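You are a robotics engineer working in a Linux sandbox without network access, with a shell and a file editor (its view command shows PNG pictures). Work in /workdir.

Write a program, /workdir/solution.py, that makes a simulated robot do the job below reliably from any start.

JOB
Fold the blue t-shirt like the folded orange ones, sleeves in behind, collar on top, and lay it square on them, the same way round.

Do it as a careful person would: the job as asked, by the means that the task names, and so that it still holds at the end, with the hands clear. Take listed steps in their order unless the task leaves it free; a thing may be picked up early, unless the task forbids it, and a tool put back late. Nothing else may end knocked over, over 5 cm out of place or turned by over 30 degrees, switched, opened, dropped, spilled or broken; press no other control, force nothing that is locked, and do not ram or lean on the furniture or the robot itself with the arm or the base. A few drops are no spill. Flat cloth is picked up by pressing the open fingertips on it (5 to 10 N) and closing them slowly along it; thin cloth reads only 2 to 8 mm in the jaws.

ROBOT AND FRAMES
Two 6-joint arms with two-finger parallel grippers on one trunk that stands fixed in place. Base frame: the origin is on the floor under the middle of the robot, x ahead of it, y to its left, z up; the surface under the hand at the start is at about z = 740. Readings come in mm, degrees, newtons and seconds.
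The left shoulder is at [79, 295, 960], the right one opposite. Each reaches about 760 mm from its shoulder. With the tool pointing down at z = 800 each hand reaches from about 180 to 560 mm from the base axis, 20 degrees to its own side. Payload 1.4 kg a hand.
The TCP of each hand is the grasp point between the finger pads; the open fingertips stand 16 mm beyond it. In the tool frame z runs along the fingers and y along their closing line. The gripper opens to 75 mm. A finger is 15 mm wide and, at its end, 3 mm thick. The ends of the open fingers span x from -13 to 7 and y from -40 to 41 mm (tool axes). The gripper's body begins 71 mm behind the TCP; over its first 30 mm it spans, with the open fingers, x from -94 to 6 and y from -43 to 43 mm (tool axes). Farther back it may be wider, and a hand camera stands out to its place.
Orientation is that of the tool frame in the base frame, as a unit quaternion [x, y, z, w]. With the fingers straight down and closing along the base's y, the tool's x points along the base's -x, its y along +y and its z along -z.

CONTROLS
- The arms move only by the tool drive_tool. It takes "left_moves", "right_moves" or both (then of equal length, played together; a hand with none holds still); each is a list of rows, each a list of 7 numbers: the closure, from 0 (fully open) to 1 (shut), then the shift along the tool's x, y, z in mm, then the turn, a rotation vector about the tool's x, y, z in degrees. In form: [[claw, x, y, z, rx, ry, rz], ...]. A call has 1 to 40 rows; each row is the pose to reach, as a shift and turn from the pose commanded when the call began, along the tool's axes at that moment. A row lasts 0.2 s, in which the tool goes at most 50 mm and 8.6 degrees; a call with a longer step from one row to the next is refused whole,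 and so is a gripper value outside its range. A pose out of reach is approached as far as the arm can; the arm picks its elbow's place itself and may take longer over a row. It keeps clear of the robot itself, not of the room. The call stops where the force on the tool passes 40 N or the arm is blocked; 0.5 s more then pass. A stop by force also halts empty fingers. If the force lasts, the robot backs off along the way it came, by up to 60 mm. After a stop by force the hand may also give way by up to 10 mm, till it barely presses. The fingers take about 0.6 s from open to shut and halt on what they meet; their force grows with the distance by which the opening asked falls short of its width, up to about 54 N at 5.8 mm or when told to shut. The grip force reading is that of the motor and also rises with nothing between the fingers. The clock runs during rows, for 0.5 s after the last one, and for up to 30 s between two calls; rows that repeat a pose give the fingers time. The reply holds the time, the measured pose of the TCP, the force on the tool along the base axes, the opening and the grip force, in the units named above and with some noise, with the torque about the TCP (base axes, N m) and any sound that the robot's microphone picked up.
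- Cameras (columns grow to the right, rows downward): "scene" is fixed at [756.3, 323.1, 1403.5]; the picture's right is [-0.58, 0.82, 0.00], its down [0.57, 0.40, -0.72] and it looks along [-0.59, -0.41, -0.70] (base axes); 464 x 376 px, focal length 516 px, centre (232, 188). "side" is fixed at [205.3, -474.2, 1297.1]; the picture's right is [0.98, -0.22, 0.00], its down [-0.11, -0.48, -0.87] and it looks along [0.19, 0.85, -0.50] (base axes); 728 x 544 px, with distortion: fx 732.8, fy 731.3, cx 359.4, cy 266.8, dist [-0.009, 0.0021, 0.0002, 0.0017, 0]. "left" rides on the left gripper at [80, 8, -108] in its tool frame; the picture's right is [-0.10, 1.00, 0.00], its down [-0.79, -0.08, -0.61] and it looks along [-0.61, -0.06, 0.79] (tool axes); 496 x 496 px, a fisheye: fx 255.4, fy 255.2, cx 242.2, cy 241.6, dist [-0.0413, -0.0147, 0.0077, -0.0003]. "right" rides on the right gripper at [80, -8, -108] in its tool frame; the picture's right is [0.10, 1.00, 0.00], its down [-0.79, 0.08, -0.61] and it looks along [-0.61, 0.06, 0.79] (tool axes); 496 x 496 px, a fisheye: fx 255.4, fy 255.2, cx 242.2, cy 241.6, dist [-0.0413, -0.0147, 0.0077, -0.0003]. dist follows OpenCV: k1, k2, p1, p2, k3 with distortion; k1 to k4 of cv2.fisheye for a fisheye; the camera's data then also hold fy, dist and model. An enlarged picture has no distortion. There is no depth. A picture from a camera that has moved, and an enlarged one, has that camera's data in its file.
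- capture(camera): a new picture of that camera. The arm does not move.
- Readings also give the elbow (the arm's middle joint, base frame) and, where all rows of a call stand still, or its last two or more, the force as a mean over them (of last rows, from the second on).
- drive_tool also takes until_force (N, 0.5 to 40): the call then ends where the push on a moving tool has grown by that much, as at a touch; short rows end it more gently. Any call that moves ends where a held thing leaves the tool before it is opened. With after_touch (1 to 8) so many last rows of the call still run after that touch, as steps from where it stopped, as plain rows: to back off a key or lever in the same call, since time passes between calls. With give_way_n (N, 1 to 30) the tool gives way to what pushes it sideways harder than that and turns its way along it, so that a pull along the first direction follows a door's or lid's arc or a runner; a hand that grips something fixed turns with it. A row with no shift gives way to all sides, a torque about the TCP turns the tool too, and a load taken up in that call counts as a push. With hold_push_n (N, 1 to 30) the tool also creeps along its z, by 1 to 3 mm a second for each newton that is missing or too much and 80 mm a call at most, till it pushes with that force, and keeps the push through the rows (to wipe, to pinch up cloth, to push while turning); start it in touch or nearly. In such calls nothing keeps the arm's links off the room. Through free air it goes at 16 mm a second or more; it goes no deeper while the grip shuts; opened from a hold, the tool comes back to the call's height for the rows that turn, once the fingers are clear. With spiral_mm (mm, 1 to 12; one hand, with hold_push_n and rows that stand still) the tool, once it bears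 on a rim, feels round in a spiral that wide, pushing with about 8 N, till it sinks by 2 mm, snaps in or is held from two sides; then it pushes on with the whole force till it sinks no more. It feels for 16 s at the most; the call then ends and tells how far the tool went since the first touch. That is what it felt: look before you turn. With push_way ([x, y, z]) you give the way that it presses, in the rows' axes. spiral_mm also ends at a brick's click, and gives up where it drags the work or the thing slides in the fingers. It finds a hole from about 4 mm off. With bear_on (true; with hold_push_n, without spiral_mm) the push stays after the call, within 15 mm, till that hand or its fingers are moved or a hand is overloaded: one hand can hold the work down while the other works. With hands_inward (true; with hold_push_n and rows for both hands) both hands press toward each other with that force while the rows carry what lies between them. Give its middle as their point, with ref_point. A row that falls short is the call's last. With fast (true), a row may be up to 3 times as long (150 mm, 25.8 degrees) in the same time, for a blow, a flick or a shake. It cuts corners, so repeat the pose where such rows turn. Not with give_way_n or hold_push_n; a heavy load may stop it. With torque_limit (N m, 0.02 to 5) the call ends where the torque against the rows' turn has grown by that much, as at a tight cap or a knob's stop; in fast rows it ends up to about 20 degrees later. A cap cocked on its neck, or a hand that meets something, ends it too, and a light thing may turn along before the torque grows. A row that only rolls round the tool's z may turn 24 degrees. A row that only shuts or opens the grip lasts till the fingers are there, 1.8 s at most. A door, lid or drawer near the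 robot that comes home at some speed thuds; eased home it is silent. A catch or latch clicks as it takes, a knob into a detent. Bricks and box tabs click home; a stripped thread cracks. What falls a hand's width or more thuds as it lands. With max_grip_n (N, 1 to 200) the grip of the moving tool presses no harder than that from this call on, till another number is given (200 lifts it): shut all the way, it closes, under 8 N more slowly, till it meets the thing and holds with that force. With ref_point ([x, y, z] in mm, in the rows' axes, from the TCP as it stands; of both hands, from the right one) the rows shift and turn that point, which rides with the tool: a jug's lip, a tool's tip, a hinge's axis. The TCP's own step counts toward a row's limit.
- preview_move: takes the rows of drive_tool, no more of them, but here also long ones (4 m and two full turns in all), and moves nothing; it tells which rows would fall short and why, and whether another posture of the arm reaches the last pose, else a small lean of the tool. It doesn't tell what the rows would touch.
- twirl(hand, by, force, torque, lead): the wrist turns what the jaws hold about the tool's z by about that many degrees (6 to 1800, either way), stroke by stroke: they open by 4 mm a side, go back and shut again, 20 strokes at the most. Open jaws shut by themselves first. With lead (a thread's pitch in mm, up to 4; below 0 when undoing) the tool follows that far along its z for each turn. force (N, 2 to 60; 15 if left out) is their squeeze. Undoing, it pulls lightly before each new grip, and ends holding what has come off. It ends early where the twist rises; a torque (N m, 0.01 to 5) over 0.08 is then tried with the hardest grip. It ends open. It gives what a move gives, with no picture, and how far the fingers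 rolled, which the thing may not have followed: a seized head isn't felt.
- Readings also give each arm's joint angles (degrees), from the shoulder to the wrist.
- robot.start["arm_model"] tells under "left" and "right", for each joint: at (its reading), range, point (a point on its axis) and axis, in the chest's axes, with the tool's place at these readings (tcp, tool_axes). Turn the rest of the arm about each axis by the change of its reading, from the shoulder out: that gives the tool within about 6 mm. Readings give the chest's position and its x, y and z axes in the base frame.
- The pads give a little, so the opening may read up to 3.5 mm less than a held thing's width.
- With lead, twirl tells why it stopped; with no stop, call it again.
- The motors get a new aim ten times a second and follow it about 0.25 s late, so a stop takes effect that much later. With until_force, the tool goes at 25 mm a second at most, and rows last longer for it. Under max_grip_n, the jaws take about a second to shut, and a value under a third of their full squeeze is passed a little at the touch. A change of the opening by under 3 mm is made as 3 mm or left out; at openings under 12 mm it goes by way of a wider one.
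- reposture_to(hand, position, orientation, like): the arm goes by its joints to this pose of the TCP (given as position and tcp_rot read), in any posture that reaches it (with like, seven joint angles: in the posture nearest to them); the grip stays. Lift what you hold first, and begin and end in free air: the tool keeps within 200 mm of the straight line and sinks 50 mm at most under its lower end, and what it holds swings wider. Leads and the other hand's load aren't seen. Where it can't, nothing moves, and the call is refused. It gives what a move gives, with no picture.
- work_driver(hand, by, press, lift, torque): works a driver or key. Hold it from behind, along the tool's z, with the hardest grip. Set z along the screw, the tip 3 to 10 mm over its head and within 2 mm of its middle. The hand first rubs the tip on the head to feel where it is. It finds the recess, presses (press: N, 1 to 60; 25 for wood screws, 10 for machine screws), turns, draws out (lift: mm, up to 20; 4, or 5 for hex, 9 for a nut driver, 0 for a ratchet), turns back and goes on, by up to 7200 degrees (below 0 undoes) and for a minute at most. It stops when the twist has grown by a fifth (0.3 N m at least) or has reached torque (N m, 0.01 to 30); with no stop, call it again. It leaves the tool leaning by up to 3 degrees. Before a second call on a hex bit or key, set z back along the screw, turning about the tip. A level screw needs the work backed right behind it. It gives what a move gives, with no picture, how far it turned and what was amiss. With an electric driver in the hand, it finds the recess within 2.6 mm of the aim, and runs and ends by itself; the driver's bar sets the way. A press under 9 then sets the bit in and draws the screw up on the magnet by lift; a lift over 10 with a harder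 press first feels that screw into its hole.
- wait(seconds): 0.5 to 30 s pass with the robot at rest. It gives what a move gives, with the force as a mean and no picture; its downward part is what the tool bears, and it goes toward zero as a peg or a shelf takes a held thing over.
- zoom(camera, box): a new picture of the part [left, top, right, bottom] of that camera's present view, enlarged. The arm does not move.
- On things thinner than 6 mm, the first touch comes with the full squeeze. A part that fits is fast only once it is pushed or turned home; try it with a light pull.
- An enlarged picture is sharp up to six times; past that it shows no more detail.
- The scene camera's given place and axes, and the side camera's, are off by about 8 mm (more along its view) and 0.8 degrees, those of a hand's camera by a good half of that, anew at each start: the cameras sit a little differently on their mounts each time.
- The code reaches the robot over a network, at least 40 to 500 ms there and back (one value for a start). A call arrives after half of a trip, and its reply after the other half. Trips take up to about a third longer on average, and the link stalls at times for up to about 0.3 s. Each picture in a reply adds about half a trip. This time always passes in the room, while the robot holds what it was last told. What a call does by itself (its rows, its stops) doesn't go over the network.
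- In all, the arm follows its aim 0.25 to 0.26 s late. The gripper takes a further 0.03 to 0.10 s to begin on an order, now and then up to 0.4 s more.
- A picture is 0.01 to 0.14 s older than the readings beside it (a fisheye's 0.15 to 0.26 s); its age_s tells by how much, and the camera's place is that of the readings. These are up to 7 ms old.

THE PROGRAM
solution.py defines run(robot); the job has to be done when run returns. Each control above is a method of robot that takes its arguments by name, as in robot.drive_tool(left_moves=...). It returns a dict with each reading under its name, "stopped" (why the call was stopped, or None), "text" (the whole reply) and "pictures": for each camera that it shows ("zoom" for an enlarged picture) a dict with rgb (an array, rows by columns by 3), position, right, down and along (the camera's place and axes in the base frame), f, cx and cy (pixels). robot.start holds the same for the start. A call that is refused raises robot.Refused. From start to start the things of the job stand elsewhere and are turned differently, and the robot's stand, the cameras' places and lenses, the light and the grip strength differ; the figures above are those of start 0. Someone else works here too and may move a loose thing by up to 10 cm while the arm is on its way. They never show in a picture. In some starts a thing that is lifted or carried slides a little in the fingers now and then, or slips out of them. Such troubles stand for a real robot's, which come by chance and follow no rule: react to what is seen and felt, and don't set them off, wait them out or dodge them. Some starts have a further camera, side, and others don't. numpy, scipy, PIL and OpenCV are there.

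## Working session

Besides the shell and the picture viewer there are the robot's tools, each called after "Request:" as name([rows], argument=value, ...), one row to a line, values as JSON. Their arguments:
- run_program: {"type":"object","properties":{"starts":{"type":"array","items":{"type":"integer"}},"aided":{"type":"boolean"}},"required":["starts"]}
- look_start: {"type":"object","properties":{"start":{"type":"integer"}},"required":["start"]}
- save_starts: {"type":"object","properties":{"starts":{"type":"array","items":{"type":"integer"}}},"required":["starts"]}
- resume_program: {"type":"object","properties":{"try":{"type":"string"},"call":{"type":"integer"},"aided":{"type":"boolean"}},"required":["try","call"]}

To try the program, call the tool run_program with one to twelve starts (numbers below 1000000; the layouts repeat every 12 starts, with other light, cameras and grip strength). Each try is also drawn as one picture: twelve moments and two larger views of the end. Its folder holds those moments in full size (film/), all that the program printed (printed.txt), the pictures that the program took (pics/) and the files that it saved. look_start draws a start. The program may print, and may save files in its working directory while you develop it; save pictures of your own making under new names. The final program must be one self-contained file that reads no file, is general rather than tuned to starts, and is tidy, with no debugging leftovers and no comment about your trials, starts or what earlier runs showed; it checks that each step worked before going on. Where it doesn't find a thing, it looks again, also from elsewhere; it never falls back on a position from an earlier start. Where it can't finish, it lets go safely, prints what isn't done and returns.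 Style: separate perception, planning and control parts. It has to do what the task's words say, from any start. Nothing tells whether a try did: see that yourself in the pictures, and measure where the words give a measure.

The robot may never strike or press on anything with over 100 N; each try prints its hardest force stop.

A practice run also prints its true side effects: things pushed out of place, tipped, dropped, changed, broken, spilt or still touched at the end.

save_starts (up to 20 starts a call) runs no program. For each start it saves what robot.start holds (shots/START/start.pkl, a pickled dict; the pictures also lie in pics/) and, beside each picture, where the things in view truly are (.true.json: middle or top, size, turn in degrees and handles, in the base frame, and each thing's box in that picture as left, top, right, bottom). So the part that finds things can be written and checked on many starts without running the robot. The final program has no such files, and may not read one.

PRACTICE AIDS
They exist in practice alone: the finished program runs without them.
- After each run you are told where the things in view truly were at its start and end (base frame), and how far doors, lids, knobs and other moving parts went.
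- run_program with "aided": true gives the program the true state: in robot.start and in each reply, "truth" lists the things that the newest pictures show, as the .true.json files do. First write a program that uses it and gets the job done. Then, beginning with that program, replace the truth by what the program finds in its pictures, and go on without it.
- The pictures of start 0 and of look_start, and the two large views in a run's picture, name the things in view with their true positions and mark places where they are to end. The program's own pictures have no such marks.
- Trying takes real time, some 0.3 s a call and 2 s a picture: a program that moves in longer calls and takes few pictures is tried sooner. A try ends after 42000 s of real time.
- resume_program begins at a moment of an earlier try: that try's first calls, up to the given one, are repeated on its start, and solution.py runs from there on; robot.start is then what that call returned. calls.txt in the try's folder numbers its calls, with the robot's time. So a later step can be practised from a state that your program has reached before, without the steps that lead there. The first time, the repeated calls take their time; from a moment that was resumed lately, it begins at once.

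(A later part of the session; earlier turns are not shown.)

View /tmp/m.png

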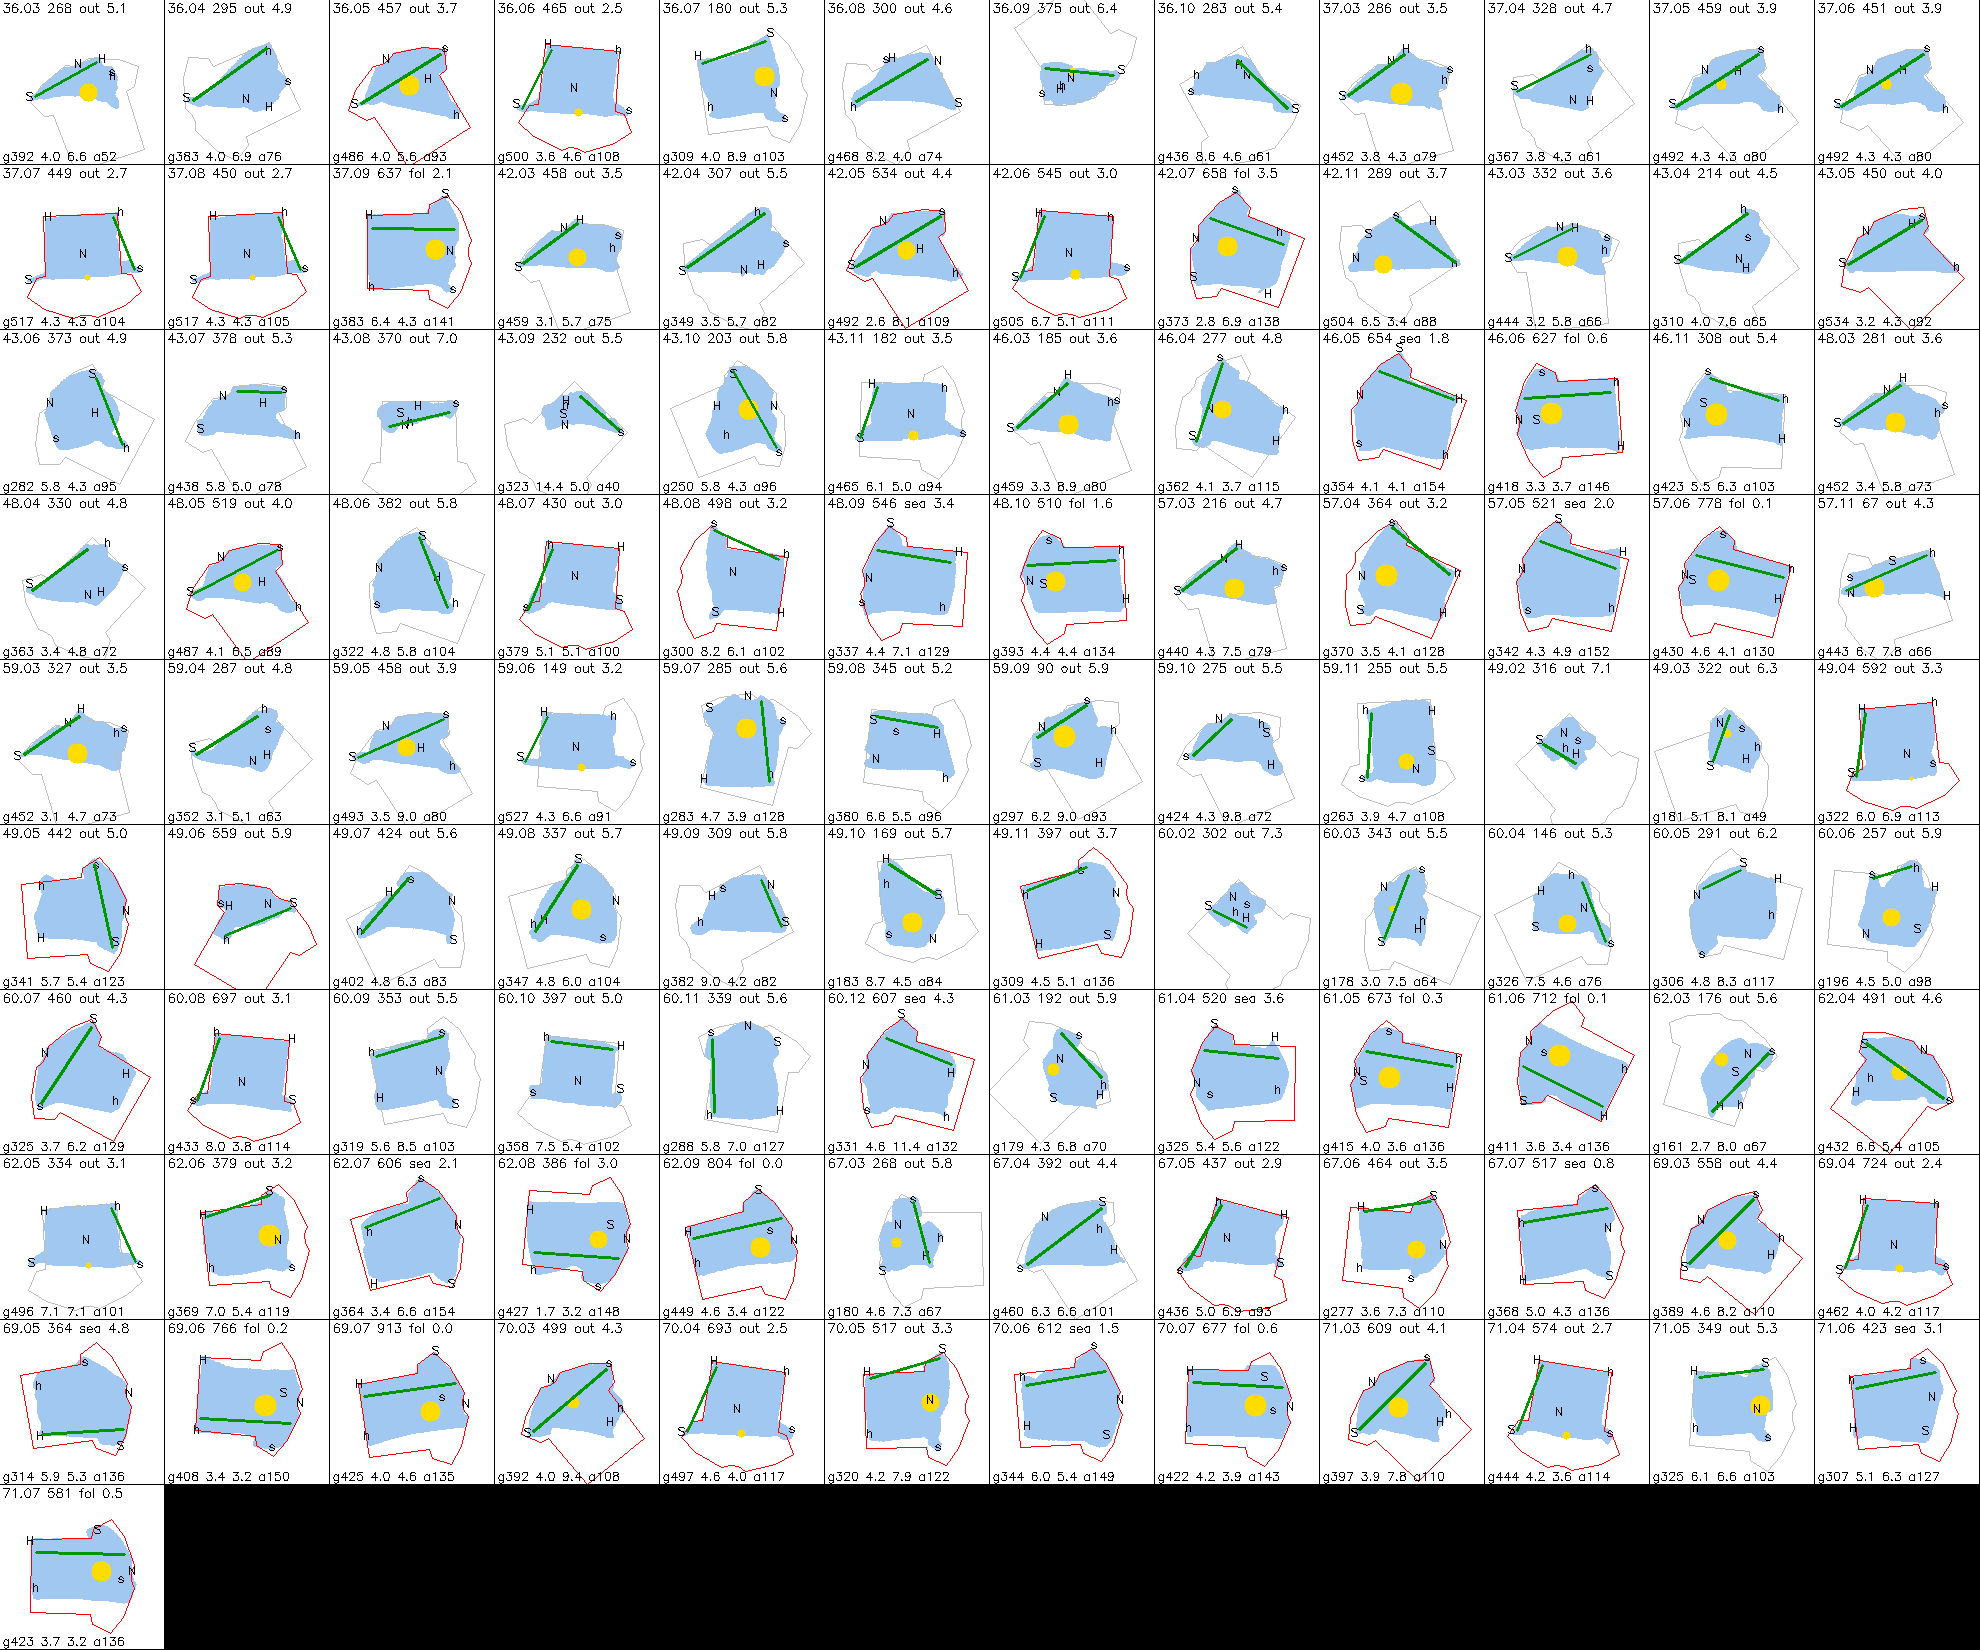

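```bash
cd /workdir; wc src/*.py; cat solution.py; cat dev/trial.py
```

```text
   175    897   6603 src/a_base.py
   297   1499  13710 src/b_vision.py
   115    582   5481 src/c_survey.py
   151    788   6807 src/c_tshirt.py
   285   1927  15261 src/d_plan.py
   244   1553  12370 src/e_legs.py
   172    984   8400 src/f_pile.py
   410   2946  23305 src/f_steps.py
    97    403   4269 src/g_control.py
   328   1541  15807 src/h_job.py
  2274  13120 112013 total
import sys
sys.path.insert(0,'/workdir/dev')
def run(robot):
    import exp_pv
    exp_pv.go(robot)
"""dev wrapper: runs the job with logs, drawings and saved states"""
from dbg import *
import sol
from sol import *
from kit import mine
def mosaic(pictures,centre,z,half=380,cell=1.5):
    g=Grid(centre-half,centre+half,cell);best=np.full(g.shape,-1e9);im=np.zeros((*g.shape,3),np.float32)
    for p in pictures:
        px=g.pixels(p,z);ok=sample(~grow(shrink(p.robot(),2),4),px)>.9
        w=np.where(ok,-norm(g.points-p.position[:2])*(1 if p.fisheye is not None else .3),-1e8);u=w>best;im[u]=sample(p.rgb,px)[u];best[u]=w[u]
    im=np.clip(im*1.25,0,255).astype(np.uint8)[...,::-1].transpose(1,0,2)[::-1,::-1].copy()
    return im,lambda P:np.round(g.shape[0]-1-g.to_cells(np.asarray(P)[...,:2])[...,::-1]).astype(np.int32)
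def slim(p): return dict(hand=p.hand,joints=p.joints,rgb=p.rgb,cx=p.centre[0],cy=p.centre[1],f=p.focal[0],fy=p.focal[1],dist=p.fisheye,model='fisheye' if p.fisheye is not None else '',position=p.position,axes=p.axes)
def fat(d):
    p=Picture(d['hand'],d,d['joints']);p.position,p.axes=d['position'],d['axes'];return p
def f0(x): return np.round(x).astype(int).tolist()
def rect(r): return f'c{f0(r.centre)} a{r.angle:.1f} L{r.length:.0f} W{r.width:.0f}'
class View:
    "the newest top view, drawn on as plans are made"
    im=None
    @classmethod
    def save(c):
        if c.im is not None: cv2.imwrite(c.name,c.im)
    @classmethod
    def poly(c,P,col=(0,0,255),closed=True):
        if c.im is not None: cv2.polylines(c.im,[c.T(P)],closed,col,1);c.save()
    @classmethod
    def mark(c,p,t='',col=(0,255,0)):
        if c.im is not None: q=tuple(c.T(p).tolist());cv2.circle(c.im,q,3,col,-1);cv2.putText(c.im,t,(q[0]+5,q[1]-3),0,.45,col,1);c.save()
    @classmethod
    def text(c,t):
        if c.im is not None: c.line+=16;cv2.putText(c.im,t,(4,c.line),0,.5,(0,0,0),3);cv2.putText(c.im,t,(4,c.line),0,.5,(255,255,255),1);c.save()
_Survey=sol.Survey
class Survey(_Survey):
    def __init__(s,pictures,*a): super().__init__(pictures,*a);s.pictures=pictures
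sol.Survey=Survey
def wrapfn(owner,name,after):
    old=getattr(owner,name)
    def new(*a,**k): t=time.time();r=old(*a,**k);after(r,*a,**k);return r
    setattr(owner,name,new)
def said(*a): log('>>',*a)
def _lie(r,s,survey,laid):
    said('lie score',round(s.spread.score),'origin',f0(s.spread.origin),'angle',round(s.spread.angle),'wings',round(s.wing(1),2),round(s.wing(-1),2),'face',survey.face_up);View.poly(s.spread.on_table(SHIRT));View.text(f'fit {s.spread.score:.0f}')
wrapfn(sol.Lie,'__init__',_lie)
def _spreading(r,s,lie,holds,start):
    if not r: return said('NO HOLD')
    h,poses,lay,col=r;said('HOLD',h.kind,round(h.cost,1),'rank',[id(x) for x in holds].index(id(h)),'gap',round(norm(h.spots[0]-h.spots[1])),'slack',h.slack,'lay',f0(lay.span.middle),lay.span.angle,round(lay.travel),round(lay.cost,1),col,'| first',[(x.kind,round(float(x.cost),1)) for x in holds[:5]]);View.text(f'{h.kind} {h.cost:.1f} {col or ""} {lay.travel:.0f}')
wrapfn(sol.Planner,'spreading',_spreading)
wrapfn(sol.Planner,'packet_lay',lambda r,*a:said('packet lay',f0(r.span.middle),r.span.angle,round(r.travel),round(r.cost,1),f0(r.span.yaws)))

wrapfn(_Survey,'box',lambda r,s,up:(said('box',rect(r),'ragged',round(r.outside(s.outline).max()),round(r.outside(s.outline).min())),View.poly(r.corners(),(0,255,255)),View.text(rect(r))))
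wrapfn(_Survey,'frame',lambda r,s,up:said('frame',rect(r)))
wrapfn(sol.Planner,'pile_lay',lambda r,*a:said('pile lay',f0(r[0].span.middle),round(float(r[0].span.angle)),round(r[0].span.gap),round(r[1])))
def prof(S,B): return [round(np.ptp(S.shape.stretch(B.point(a*B.length,0),left_of(B.along)))) for a in(-.42,-.2,0,.2,.38)]
def _flaw(name):
    def f(r,S,B,*a): said(name,round(float(r),2),'w',prof(S,B),'bounds',f0(S.bounds(B)),'out',round(B.outside(S.outline).max()),'fill',round(S.area/np.ptp(S.bounds(B),axis=0).prod(),2),'print',f0(B.local(S.print_centre)));View.text(f'{name} {r:.2f}')
    wrapfn(sol,name,f)
for n in('strip_flaw','packet_flaw','stack_flaw'): _flaw(n)
class Trial(Job):
    def __init__(s,robot):
        super().__init__(robot);s.robot=robot;s.k=0;s.step='start'
    def survey(s,poses,colour,heights):
        S=super().survey(poses,colour,heights);s.k+=1;b=blue(s.robot.truth);tag=f'{s.k:02d}_{s.step}_{colour.__name__}'
        pickle.dump(dict(pictures=[slim(p) for p in S.pictures],table=s.calibration.table,heights=heights,truth=s.robot.truth,pile=s.space.pile,laid=s.laid,yaw=bearing(mine(s.calibration,[1,0,0])),call=s.robot.n),open(f'look_{tag}.pkl','wb'))
        small=heights!=FLAT and s.step!='halve'
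        View.im,View.T=mosaic(S.pictures,S.centre if S.found else np.array([450,0.]),TABLE_Z+heights[-1],*((200,.8) if small else (375,1.5)));View.name=f'top_{tag}.png';View.line=0;View.text(f's{start_no()} {tag}')
        if S.found: View.poly(S.outline,(255,255,255))
        if colour is Picture.blue:
            if s.space.pile: View.poly(s.space.pile.corners(),(0,128,255))
            if b and 'own_corners' in b:
                for p,n in zip(b['own_corners']+[b['neck']],['H0','H1','S0','S1','N']): View.mark(mine(s.calibration,p),n,(0,255,255))
        said('LOOK',tag,'area',int(S.area),'print',int(S.print_area),'cut',S.cut_off,'centre',f0(S.centre) if S.found else None,{k:v for k,v in (b or {}).items() if k in('lies_open','top_z')+(() if heights==FLAT else('corners',))})
        if heights not in(FLAT,FOLDED): said('truth',[(t['name'][:8],f0(mine(s.calibration,t['centre'])),t.get('yaw'),t.get('tilt')) for t in s.robot.seen if 'shirt' in t['name']])
        return S
    def pinch(s,poses,*a):
        for h,p in poses.items(): View.mark(p,h[0].upper())
        try: super().pinch(poses,*a)
        finally: said('pinch',*[(h[0],f0(p[[0,1,3,4]]),'err',f0((s.arms.pose(h)-p)[:3]),s.arms.opening(h)) for h,p in poses.items()])
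    def pull_taut(s,span,height): r=super().pull_taut(span,height);said('taut',round(span.gap),'->',round(r));return r
    def tow(s,t):
        said('tow',t.hand,[(f0(p),round(h),round(float(w))) for p,h,w in t.stops]);View.poly(np.array([p for p,_,_ in t.stops]),(0,255,0),False);super().tow(t)
    def shove(s,t):
        said('shove',t.pusher,'from',rect(s.space.pile),'to',rect(t.end),'goal',rect(t.goal),f0(t.poses[0]),f0(t.poses[-1]));View.poly(t.poses,(0,255,0),False);super().shove(t)
    def look_at_pile(s,*a): super().look_at_pile(*a);said('pile',rect(s.space.pile))
    def set_down(s): said('SET DOWN',traceback.format_exc(limit=-2));super().set_down()
    def store(s,name):
        d={k:v for k,v in s.__dict__.items() if k not in('arms','robot','planner','space','store')};d.update(aims=s.arms.aims,row=s.arms.row,pile=s.space.pile,next=name)
        pickle.dump(d,open(f'state_{s.robot.n:03d}_{name}.pkl','wb'))
def stepper(name):
    def step(s,*a):
        if not a or name=='spread': s.store(name)
        s.step=name;said('STEP',name,'call',s.robot.n,'t',s.arms.reply['time_s']);return getattr(Job,name)(s,*a)
    step.__name__=name;setattr(Trial,name,step)
for n in ('fetch','spread','tuck','halve','stack','inspect','restore'): stepper(n)
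class Timeout(BaseException): pass
def trial(robot,state=None,limit=7200,cls=None):
    robot=Spy(robot)
    if state: robot.start={**robot.start,'pictures':pickle.load(open('/workdir/shots/0/start.pkl','rb'))['pictures']}
    job=(cls or Trial)(robot);sol.print=lambda *a:said('PRINT',*a);t0=time.time();store=job.store
    def timed(name):
        store(name)
        if time.time()-t0>limit and name in('spread','fetch'): raise Timeout
    job.store=timed
    try:
        if state:
            d=pickle.load(open(f'/workdir/runs/{state}.pkl','rb'));job.calibration=job.arms.calibration=job.space.calibration=d.pop('calibration')
            job.arms.aims,job.arms.row,job.space.pile,first=(d.pop(k) for k in('aims','row','pile','next'));job.__dict__.update(d);job.laid=job.laid if hasattr(job.laid,'ends') else None;job.planner=Planner(job.space);robot.n=int(state.split('state_')[1][:3])
            job.go_on(getattr(job,first))
        else: job.do()
        said('DONE',job.undone,job.pile_astray)
    except Timeout: said('TIMEOUT')
    except Exception: said('FAILED',traceback.format_exc())
    said('END',robot.truth);print(open('log.txt').read().count('STEP'),'steps',[l for l in open('log.txt') if l.startswith('>> ') and l[3:7] in('DONE','TIME','FAIL')])
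_rows=sol.Route.rows
def rows(s):
    try: return _rows(s)
    except Unreachable:
        least,P=s._bend();m=s.space.margins(P);m[~np.array(s.slack).any((1,2))]=9;k,j=np.unravel_index(m.argmin(),m.shape)
        t=f"NO ROOM point {k}/{len(P)} {[h+n for h in 'LR' for n in ('1','2','3','4','5','6','body','below')][j] if j<16 else 'arms'} {least:.1f} {f0(P[k])} from {f0(P[0])} to {f0(P[-1])}"
        (said if 'runs' in os.getcwd() else print)(t);raise
sol.Route.rows=rows
_add_lay=sol.add_lay
def add_lay(route,span,travel,hang,rest,clearance=40.):
    if span.gap<CLOSE_GAP: said('lay start',[f0(p) for p in span.moved(travel).poses(route.space,hang).values()],'held',f0(span.tilts),'toes',f0(span.toes),'skews',f0(span.skews),'end',[f0(p) for p in span.poses(route.space,rest).values()])
    _add_lay(route,span,travel,hang,rest,clearance)
sol.add_lay=add_lay
```

```bash
cd /workdir; cat src/h_job.py
```

```text
# ======================================================================================
# The job. Each step looks whether the one before it worked, acts, and names the step that follows.
# ======================================================================================

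MAX_STEPS = 80
STEPS_TO_REFOLD = 20
FLARE = 15.0  # by so much the folded shirt gets narrower as it is carried to the pile
PILE_RIM = np.array([6.0, 8.0])  # by so much the rounded pile is longer and wider than it looks


class Job:
    def __init__(self, robot):
        self.calibration = Calibration(robot.start)
        self.arms = Arms(robot, self.calibration)
        self.space = self.arms.space
        self.planner = self.laid = self.pile_home = self.stacked = None
        self.whereabouts = np.array([450.0, 0.0])
        self.random = np.random.default_rng(0)
        self.steps = self.rounds = self.lays = 0
        self.undone = "the blue shirt is not folded"

    def do(self):
        self.get_bearings()
        self.go_on(self.spread)

    def go_on(self, step):
        failures = 0
        while step and self.steps < MAX_STEPS + 12 * (step != self.spread):
            self.steps += 1
            try:
                step, failures = step(), 0
            except (Failure, self.arms.robot.Refused) as trouble:
                print(f"{step.__name__}: {trouble}")
                self.set_down()
                failures += 1
                if failures > 1 and step != self.restore:
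                    step = self.fetch if failures % 4 == 0 else self.spread

    @property
    def tolerance(self):
        """How large a flaw is let pass: more as the chances to do better run out."""
        return np.interp(self.steps, [MAX_STEPS / 4, MAX_STEPS], [1.0, 1.5])

    # ---- Looking ----

    def take_pictures(self, poses):
        with self.arms.route() as route:
            route.move({hand: poses.get(hand, survey_pose(hand, self.whereabouts)) for hand in HANDS}, QUICK)
            route.pause(2)
        return [self.arms.picture(hand) for hand in poses]

    def sweep(self):
        return [picture for joints in SWEEP
                for picture in self.take_pictures({hand: pose_at(hand, np.array(joints, float)) for hand in HANDS})]

    def search(self, colour, heights, pictures=None):
        """Roughly where the garment of this colour is, from the picture of a sweep that shows the most of it."""
        surveys = [Survey([picture], self.calibration.table, colour, heights) for picture in pictures or self.sweep()]
        found = [survey for survey in surveys if survey.found]
        if not found:
            raise Failure(f"nothing {colour.__name__} is on the table")
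        return np.median([survey.centre for survey in found], axis=0)

    def get_bearings(self):
        pictures = self.sweep()
        if self.calibration.fit(pictures) < 0.6 and self.calibration.fit(self.sweep()) < 0.4:
            raise Failure("the table's edges are not clear")
        self.arms.take_bearings()
        pictures = [self.calibration.locate(picture) for picture in pictures]
        self.whereabouts = self.search(Picture.blue, FLAT, pictures)
        self.look_at_pile(self.search(Picture.orange, PILED, pictures))

    def survey(self, poses, colour, heights):
        pictures = self.take_pictures(poses)
        survey = Survey(pictures, self.calibration.table, colour, heights)
        if survey.found:
            outline = at_height(survey.outline, heights[-1])
            pictures = [self.arms.picture(picture.hand, picture.box_around(outline)) for picture in pictures]
            survey = Survey(pictures, self.calibration.table, colour, heights)
        return survey

    def overlook(self, place):
        near = min(HANDS, key=lambda hand: norm(place - shoulder(hand)[:2]))
        return {near: overlook_pose(self.space, near, place)}

    def look_at_pile(self, place):
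        for _ in range(3):
            survey = self.survey(self.overlook(place), Picture.orange, PILED)
            if survey.found and survey.face_up and not survey.cut_off:
                known, seen = self.space.pile, Rectangle.around(survey.outline).facing(survey.centre - survey.print_centre)
                self.space.pile = Rectangle(seen.centre, seen.angle, *PILE_RIM + [seen.length, seen.width])
                if not known or norm(known.centre - self.space.pile.centre) > 20:
                    self.planner = Planner(self.space)
                return
            place = survey.centre if survey.found else self.search(Picture.orange, PILED)
        raise Failure("the pile of orange shirts was not found")

    def look_at_shirt(self, heights=FLAT):
        for attempt in range(3):
            poses = {} if heights == STACKED else {hand: survey_pose(hand, self.whereabouts) for hand in HANDS}
            if attempt == 1 or not poses:
                poses.update(self.overlook(self.whereabouts))
            survey = self.survey(poses, Picture.blue, heights)
            self.whereabouts = survey.centre if survey.found else self.search(Picture.blue, FLAT)
            if survey.found and (attempt == 2 or not survey.cut_off):
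                return survey
        raise Failure("the blue shirt was not found")

    # ---- Handling ----

    def pinch(self, poses, width, slide=(0.0, 0.0)):
        with self.arms.route() as route:
            add_pinch(route, poses, width, slide)
        if not all(self.arms.holds_cloth(hand) for hand in poses):
            raise Failure("a pinch came up empty")

    def pull_taut(self, span, height):
        """Spread the hands till they lag behind their aim; returns the length of the cloth between them."""
        gap = span.gap
        while span.gap - gap < 24 and span.gap < 600:
            span = span.moved(wider=55)
            try:
                with self.arms.route() as route:
                    route.move(span.poses(self.space, height), BRISK)
                    route.pause(1)
            except Unreachable:
                break
            gap = norm(self.arms.pose("left")[:3] - self.arms.pose("right")[:3])
        return gap - 8

    def tow(self, tow):
        self.pinch({tow.hand: tow.pose}, NARROW, -(GRIP - 3) * heading(tow.stops[0][2]))
        with self.arms.route() as route:
            add_tow(route, tow.hand, tow.stops)
        self.whereabouts = tow.stops[-1][0] - 100 * heading(tow.stops[-1][2])

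    def shove(self, shove):
        """Feel for the table beside the pile, then push along it."""
        hand = shove.pusher.hand
        with self.arms.route() as route:
            add_probe(route, hand, backed(shove.poses[0]), shove.pusher.width)
        self.space.pile = None
        try:
            with self.arms.route(np.clip(self.arms.pose(hand)[2] - TABLE_Z, -14, 3) - 1) as route:
                add_shove(route, hand, shove.poses)
        finally:
            self.space.pile = shove.end

    def set_down(self):
        """After a mishap: lay on the table whatever still hangs from a hand, open the jaws and lift them."""
        for _ in range(3):
            self.arms.take_bearings()
            holding = [hand for hand in HANDS if self.arms.holds_cloth(hand) and self.arms.pose(hand)[2] > TABLE_Z + 100]
            try:
                with self.arms.route() as route:
                    route.jaws([hand for hand in HANDS if hand not in holding], OPENING)
                    route.pause(2)
                    if holding:
                        add_lowering(route, holding[-1], self.planner.home.span)
                        self.whereabouts = self.planner.home.span.moved(150).middle
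                    route.move({hand: lifted(route.end(hand), max(TABLE_Z + 130 - route.end(hand)[2], 0)) for hand in HANDS}, BRISK)
                return
            except Failure as trouble:
                print(f"letting go: {trouble}")
        self.arms.open_jaws()

    def push_pile_home(self, garment=None):
        """Give the pile one push toward where it stood, if it needs one."""
        shoves = self.pile_home and PileMover(self.calibration).homing(self.space.pile, self.pile_home, garment)[1]
        if shoves:
            self.shove(shoves[0])
        return bool(shoves)

    @property
    def pile_astray(self):
        return self.pile_home is not None and misplacement(self.space.pile, self.pile_home) > 1.5

    # ---- Steps ----

    def fetch(self, survey=None):
        """One hand takes the shirt by a corner and lays it where both hands reach it."""
        hand, pose = self.planner.fetching(survey or self.look_at_shirt(STACKED if self.stacked else FLAT))
        self.laid = self.stacked = None
        self.undone, self.whereabouts = "the blue shirt is not folded", self.planner.home.span.moved(70).middle
        with self.arms.route() as route:
            route.move({OTHER[hand]: parked(OTHER[hand])}, QUICK)
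        self.pinch({hand: pose}, WIDE)
        with self.arms.route() as route:
            route.shift([hand], [0, 0, 60], BRISK)
            add_lowering(route, hand, self.planner.home.span)
        return self.spread

    def spread(self, survey=None):
        """Hang the shirt from both hands, shake it and lay it out; from a fold line, this makes the first long fold."""
        survey = survey or self.look_at_shirt()
        if self.space.pile.outside(survey.outline).min() < -25:
            return self.fetch(survey)
        if self.pile_astray:
            self.look_at_pile(self.space.pile.centre)
            if self.push_pile_home(Rectangle.around(survey.outline)):
                return self.spread
        lie, whim = Lie(survey, self.laid), np.clip(0.2 * (self.rounds - 3), 0, 2.5)
        holds = sorted(possible_holds(lie, self.laid), key=lambda hold: hold.cost + whim * self.random.random())
        self.rounds += 1
        plan = self.planner.spreading(lie, holds, self.arms.row)
        if not plan:
            return self.fetch(survey)
        hold, poses, lay, collar = plan
        self.pinch(poses, hold.width)
        self.laid, thicknesses = None, [self.arms.opening(hand) for hand in HANDS]
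        hanging, height = lay.span.moved(0.45 * lay.travel, -12), hold.hang + 70
        with self.arms.route() as route:
            add_lift(route, 80)
            add_carry(route, hanging, height, QUICK)
        if hold.slack:
            hanging = replace(hanging, gap=self.pull_taut(hanging, height) - 10)
            lay = self.planner.widened(lay, hold, hanging.gap + 10, collar, self.arms.row)
        with self.arms.route() as route:
            route.move(hanging.poses(self.space, height), BRISK)
            add_shakes(route, hanging, height)
            add_lay(route, lay.span, lay.travel, hold.hang, 8 if hold.lengthwise else 13)
        self.laid = Laid([lay.span.place(hand) for hand in HANDS], thicknesses, np.sign(lay.travel) * heading(lay.span.angle))
        self.whereabouts = lay.span.moved(0.45 * lay.travel).middle
        return self.tuck if collar else self.spread

    def tuck(self):
        """Fold the second side in behind, which leaves a strip."""
        survey = self.look_at_shirt()
        fold = second_fold(Lie(survey, self.laid), self.tolerance)
        if fold is None:
            return self.spread(survey)
        poses, way = self.planner.tucking(*fold)
        self.pinch(poses, NARROW, GRIP * fold[1])
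        self.laid = None
        with self.arms.route() as route:
            add_tuck(route, Span.held_by(poses), way)
        self.rounds = 0
        return self.halve

    def halve(self):
        """Lift the strip by its middle and lay it with the lower half underneath."""
        survey = self.look_at_shirt(FOLDED)
        strip = survey.face_up and survey.frame(survey.print_centre - survey.centre)
        if not strip or strip_flaw(survey, strip) > self.tolerance:
            return self.spread(survey)
        waist = cross_section(survey, strip, strip.length / 2 - FOLDED_LENGTH * min(strip.length / 462, 1))
        plan = self.planner.halving(waist.moved(wider=-2 * SIDE_INSET), strip.width + 15, self.arms.row)
        if not plan:
            self.tow(self.planner.haul(strip, (0, 180), lambda moved: self.planner.halving_cost(moved.centre, moved.angle)))
            return self.halve
        poses, lay = plan
        self.pinch(poses, WIDE)
        with self.arms.route() as route:
            add_halving(route, lay)
        self.whereabouts, self.lays = lay.span.moved(HALF_HANG / 2).middle, 0
        return self.stack

    def stack(self):
        """Push the pile to where both hands reach over it, and lay the folded shirt on it."""
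        survey = self.look_at_shirt(FOLDED)
        packet = survey.face_up and survey.frame(survey.centre - survey.print_centre)
        flared = replace(self.space.pile, width=self.space.pile.width + FLARE)
        if not packet or packet_flaw(survey, packet, flared) > 1.3 * self.tolerance:
            return self.spread(survey)
        self.undone = "the folded blue shirt is not on the pile"
        self.look_at_pile(self.space.pile.centre)
        self.pile_home = self.pile_home or self.space.pile
        shoves = self.planner.stacking_cost(self.space.pile) > STACKING_COST and self.planner.berthing(
            self.space.pile, self.pile_home, packet)
        if shoves:
            self.shove(shoves[0])
            return self.stack
        return self.lay_on_pile(survey, packet)

    def lay_on_pile(self, survey, packet):
        fold, chest = (cross_section(survey, packet, along - packet.length / 2) for along in (GRIP + 8, 175))
        poses = self.planner.stacking(fold.moved(wider=-2 * SIDE_INSET))
        self.pinch(poses, NARROW, (GRIP - 3) * packet.along)
        held = Span.held_by({hand: self.arms.pose(hand) for hand in HANDS})
        held = replace(held, floor=self.space.ground(packet.centre), toes=stacking_toes(held, chest.gap - fold.gap))
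        self.stacked = None
        with self.arms.route() as route:
            add_stacking(route, held, *self.planner.pile_lay(packet, held))
        self.lays += 1
        return self.inspect

    def look_at_stack(self):
        """See the shirt on the pile; the pile under it has moved as the shirt has."""
        self.whereabouts = self.space.pile.centre
        survey = self.look_at_shirt(STACKED)
        packet = survey.frame(self.space.pile.along)
        self.stacked = self.stacked or (self.space.pile, packet)
        self.space.pile = self.stacked[0].carried(self.stacked[1], packet)
        return survey, packet

    def inspect(self):
        """See whether the shirt is neat and lies square on the pile; if it is only askew, lay it again."""
        survey, packet = self.look_at_stack()
        if not survey.face_up or packet_flaw(survey, packet, self.space.pile) > self.tolerance:
            self.undone = "the blue shirt is not neatly folded"
        elif stack_flaw(survey, self.space.pile) > self.tolerance:
            self.undone = "the blue shirt does not lie square on the pile"
            if self.lays < 3:
                return self.lay_on_pile(survey, packet)
        else:
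            self.undone = None
        return self.restore

    def restore(self):
        """Push the pile back to where it stood. If the shirt on it will not do, begin again."""
        if self.push_pile_home():
            self.look_at_stack()
            return self.restore
        return self.fetch if self.undone and self.steps < MAX_STEPS - STEPS_TO_REFOLD else None


def run(robot):
    job = Job(robot)
    try:
        job.do()
    except (Failure, robot.Refused) as trouble:
        print(f"Gave up: {trouble}")
    job.set_down()
    print(f"Not done: {job.undone}." if job.undone else "The blue shirt lies folded on the pile.")
    if job.pile_astray:
        print("Not done: the pile is not back where it stood.")
```

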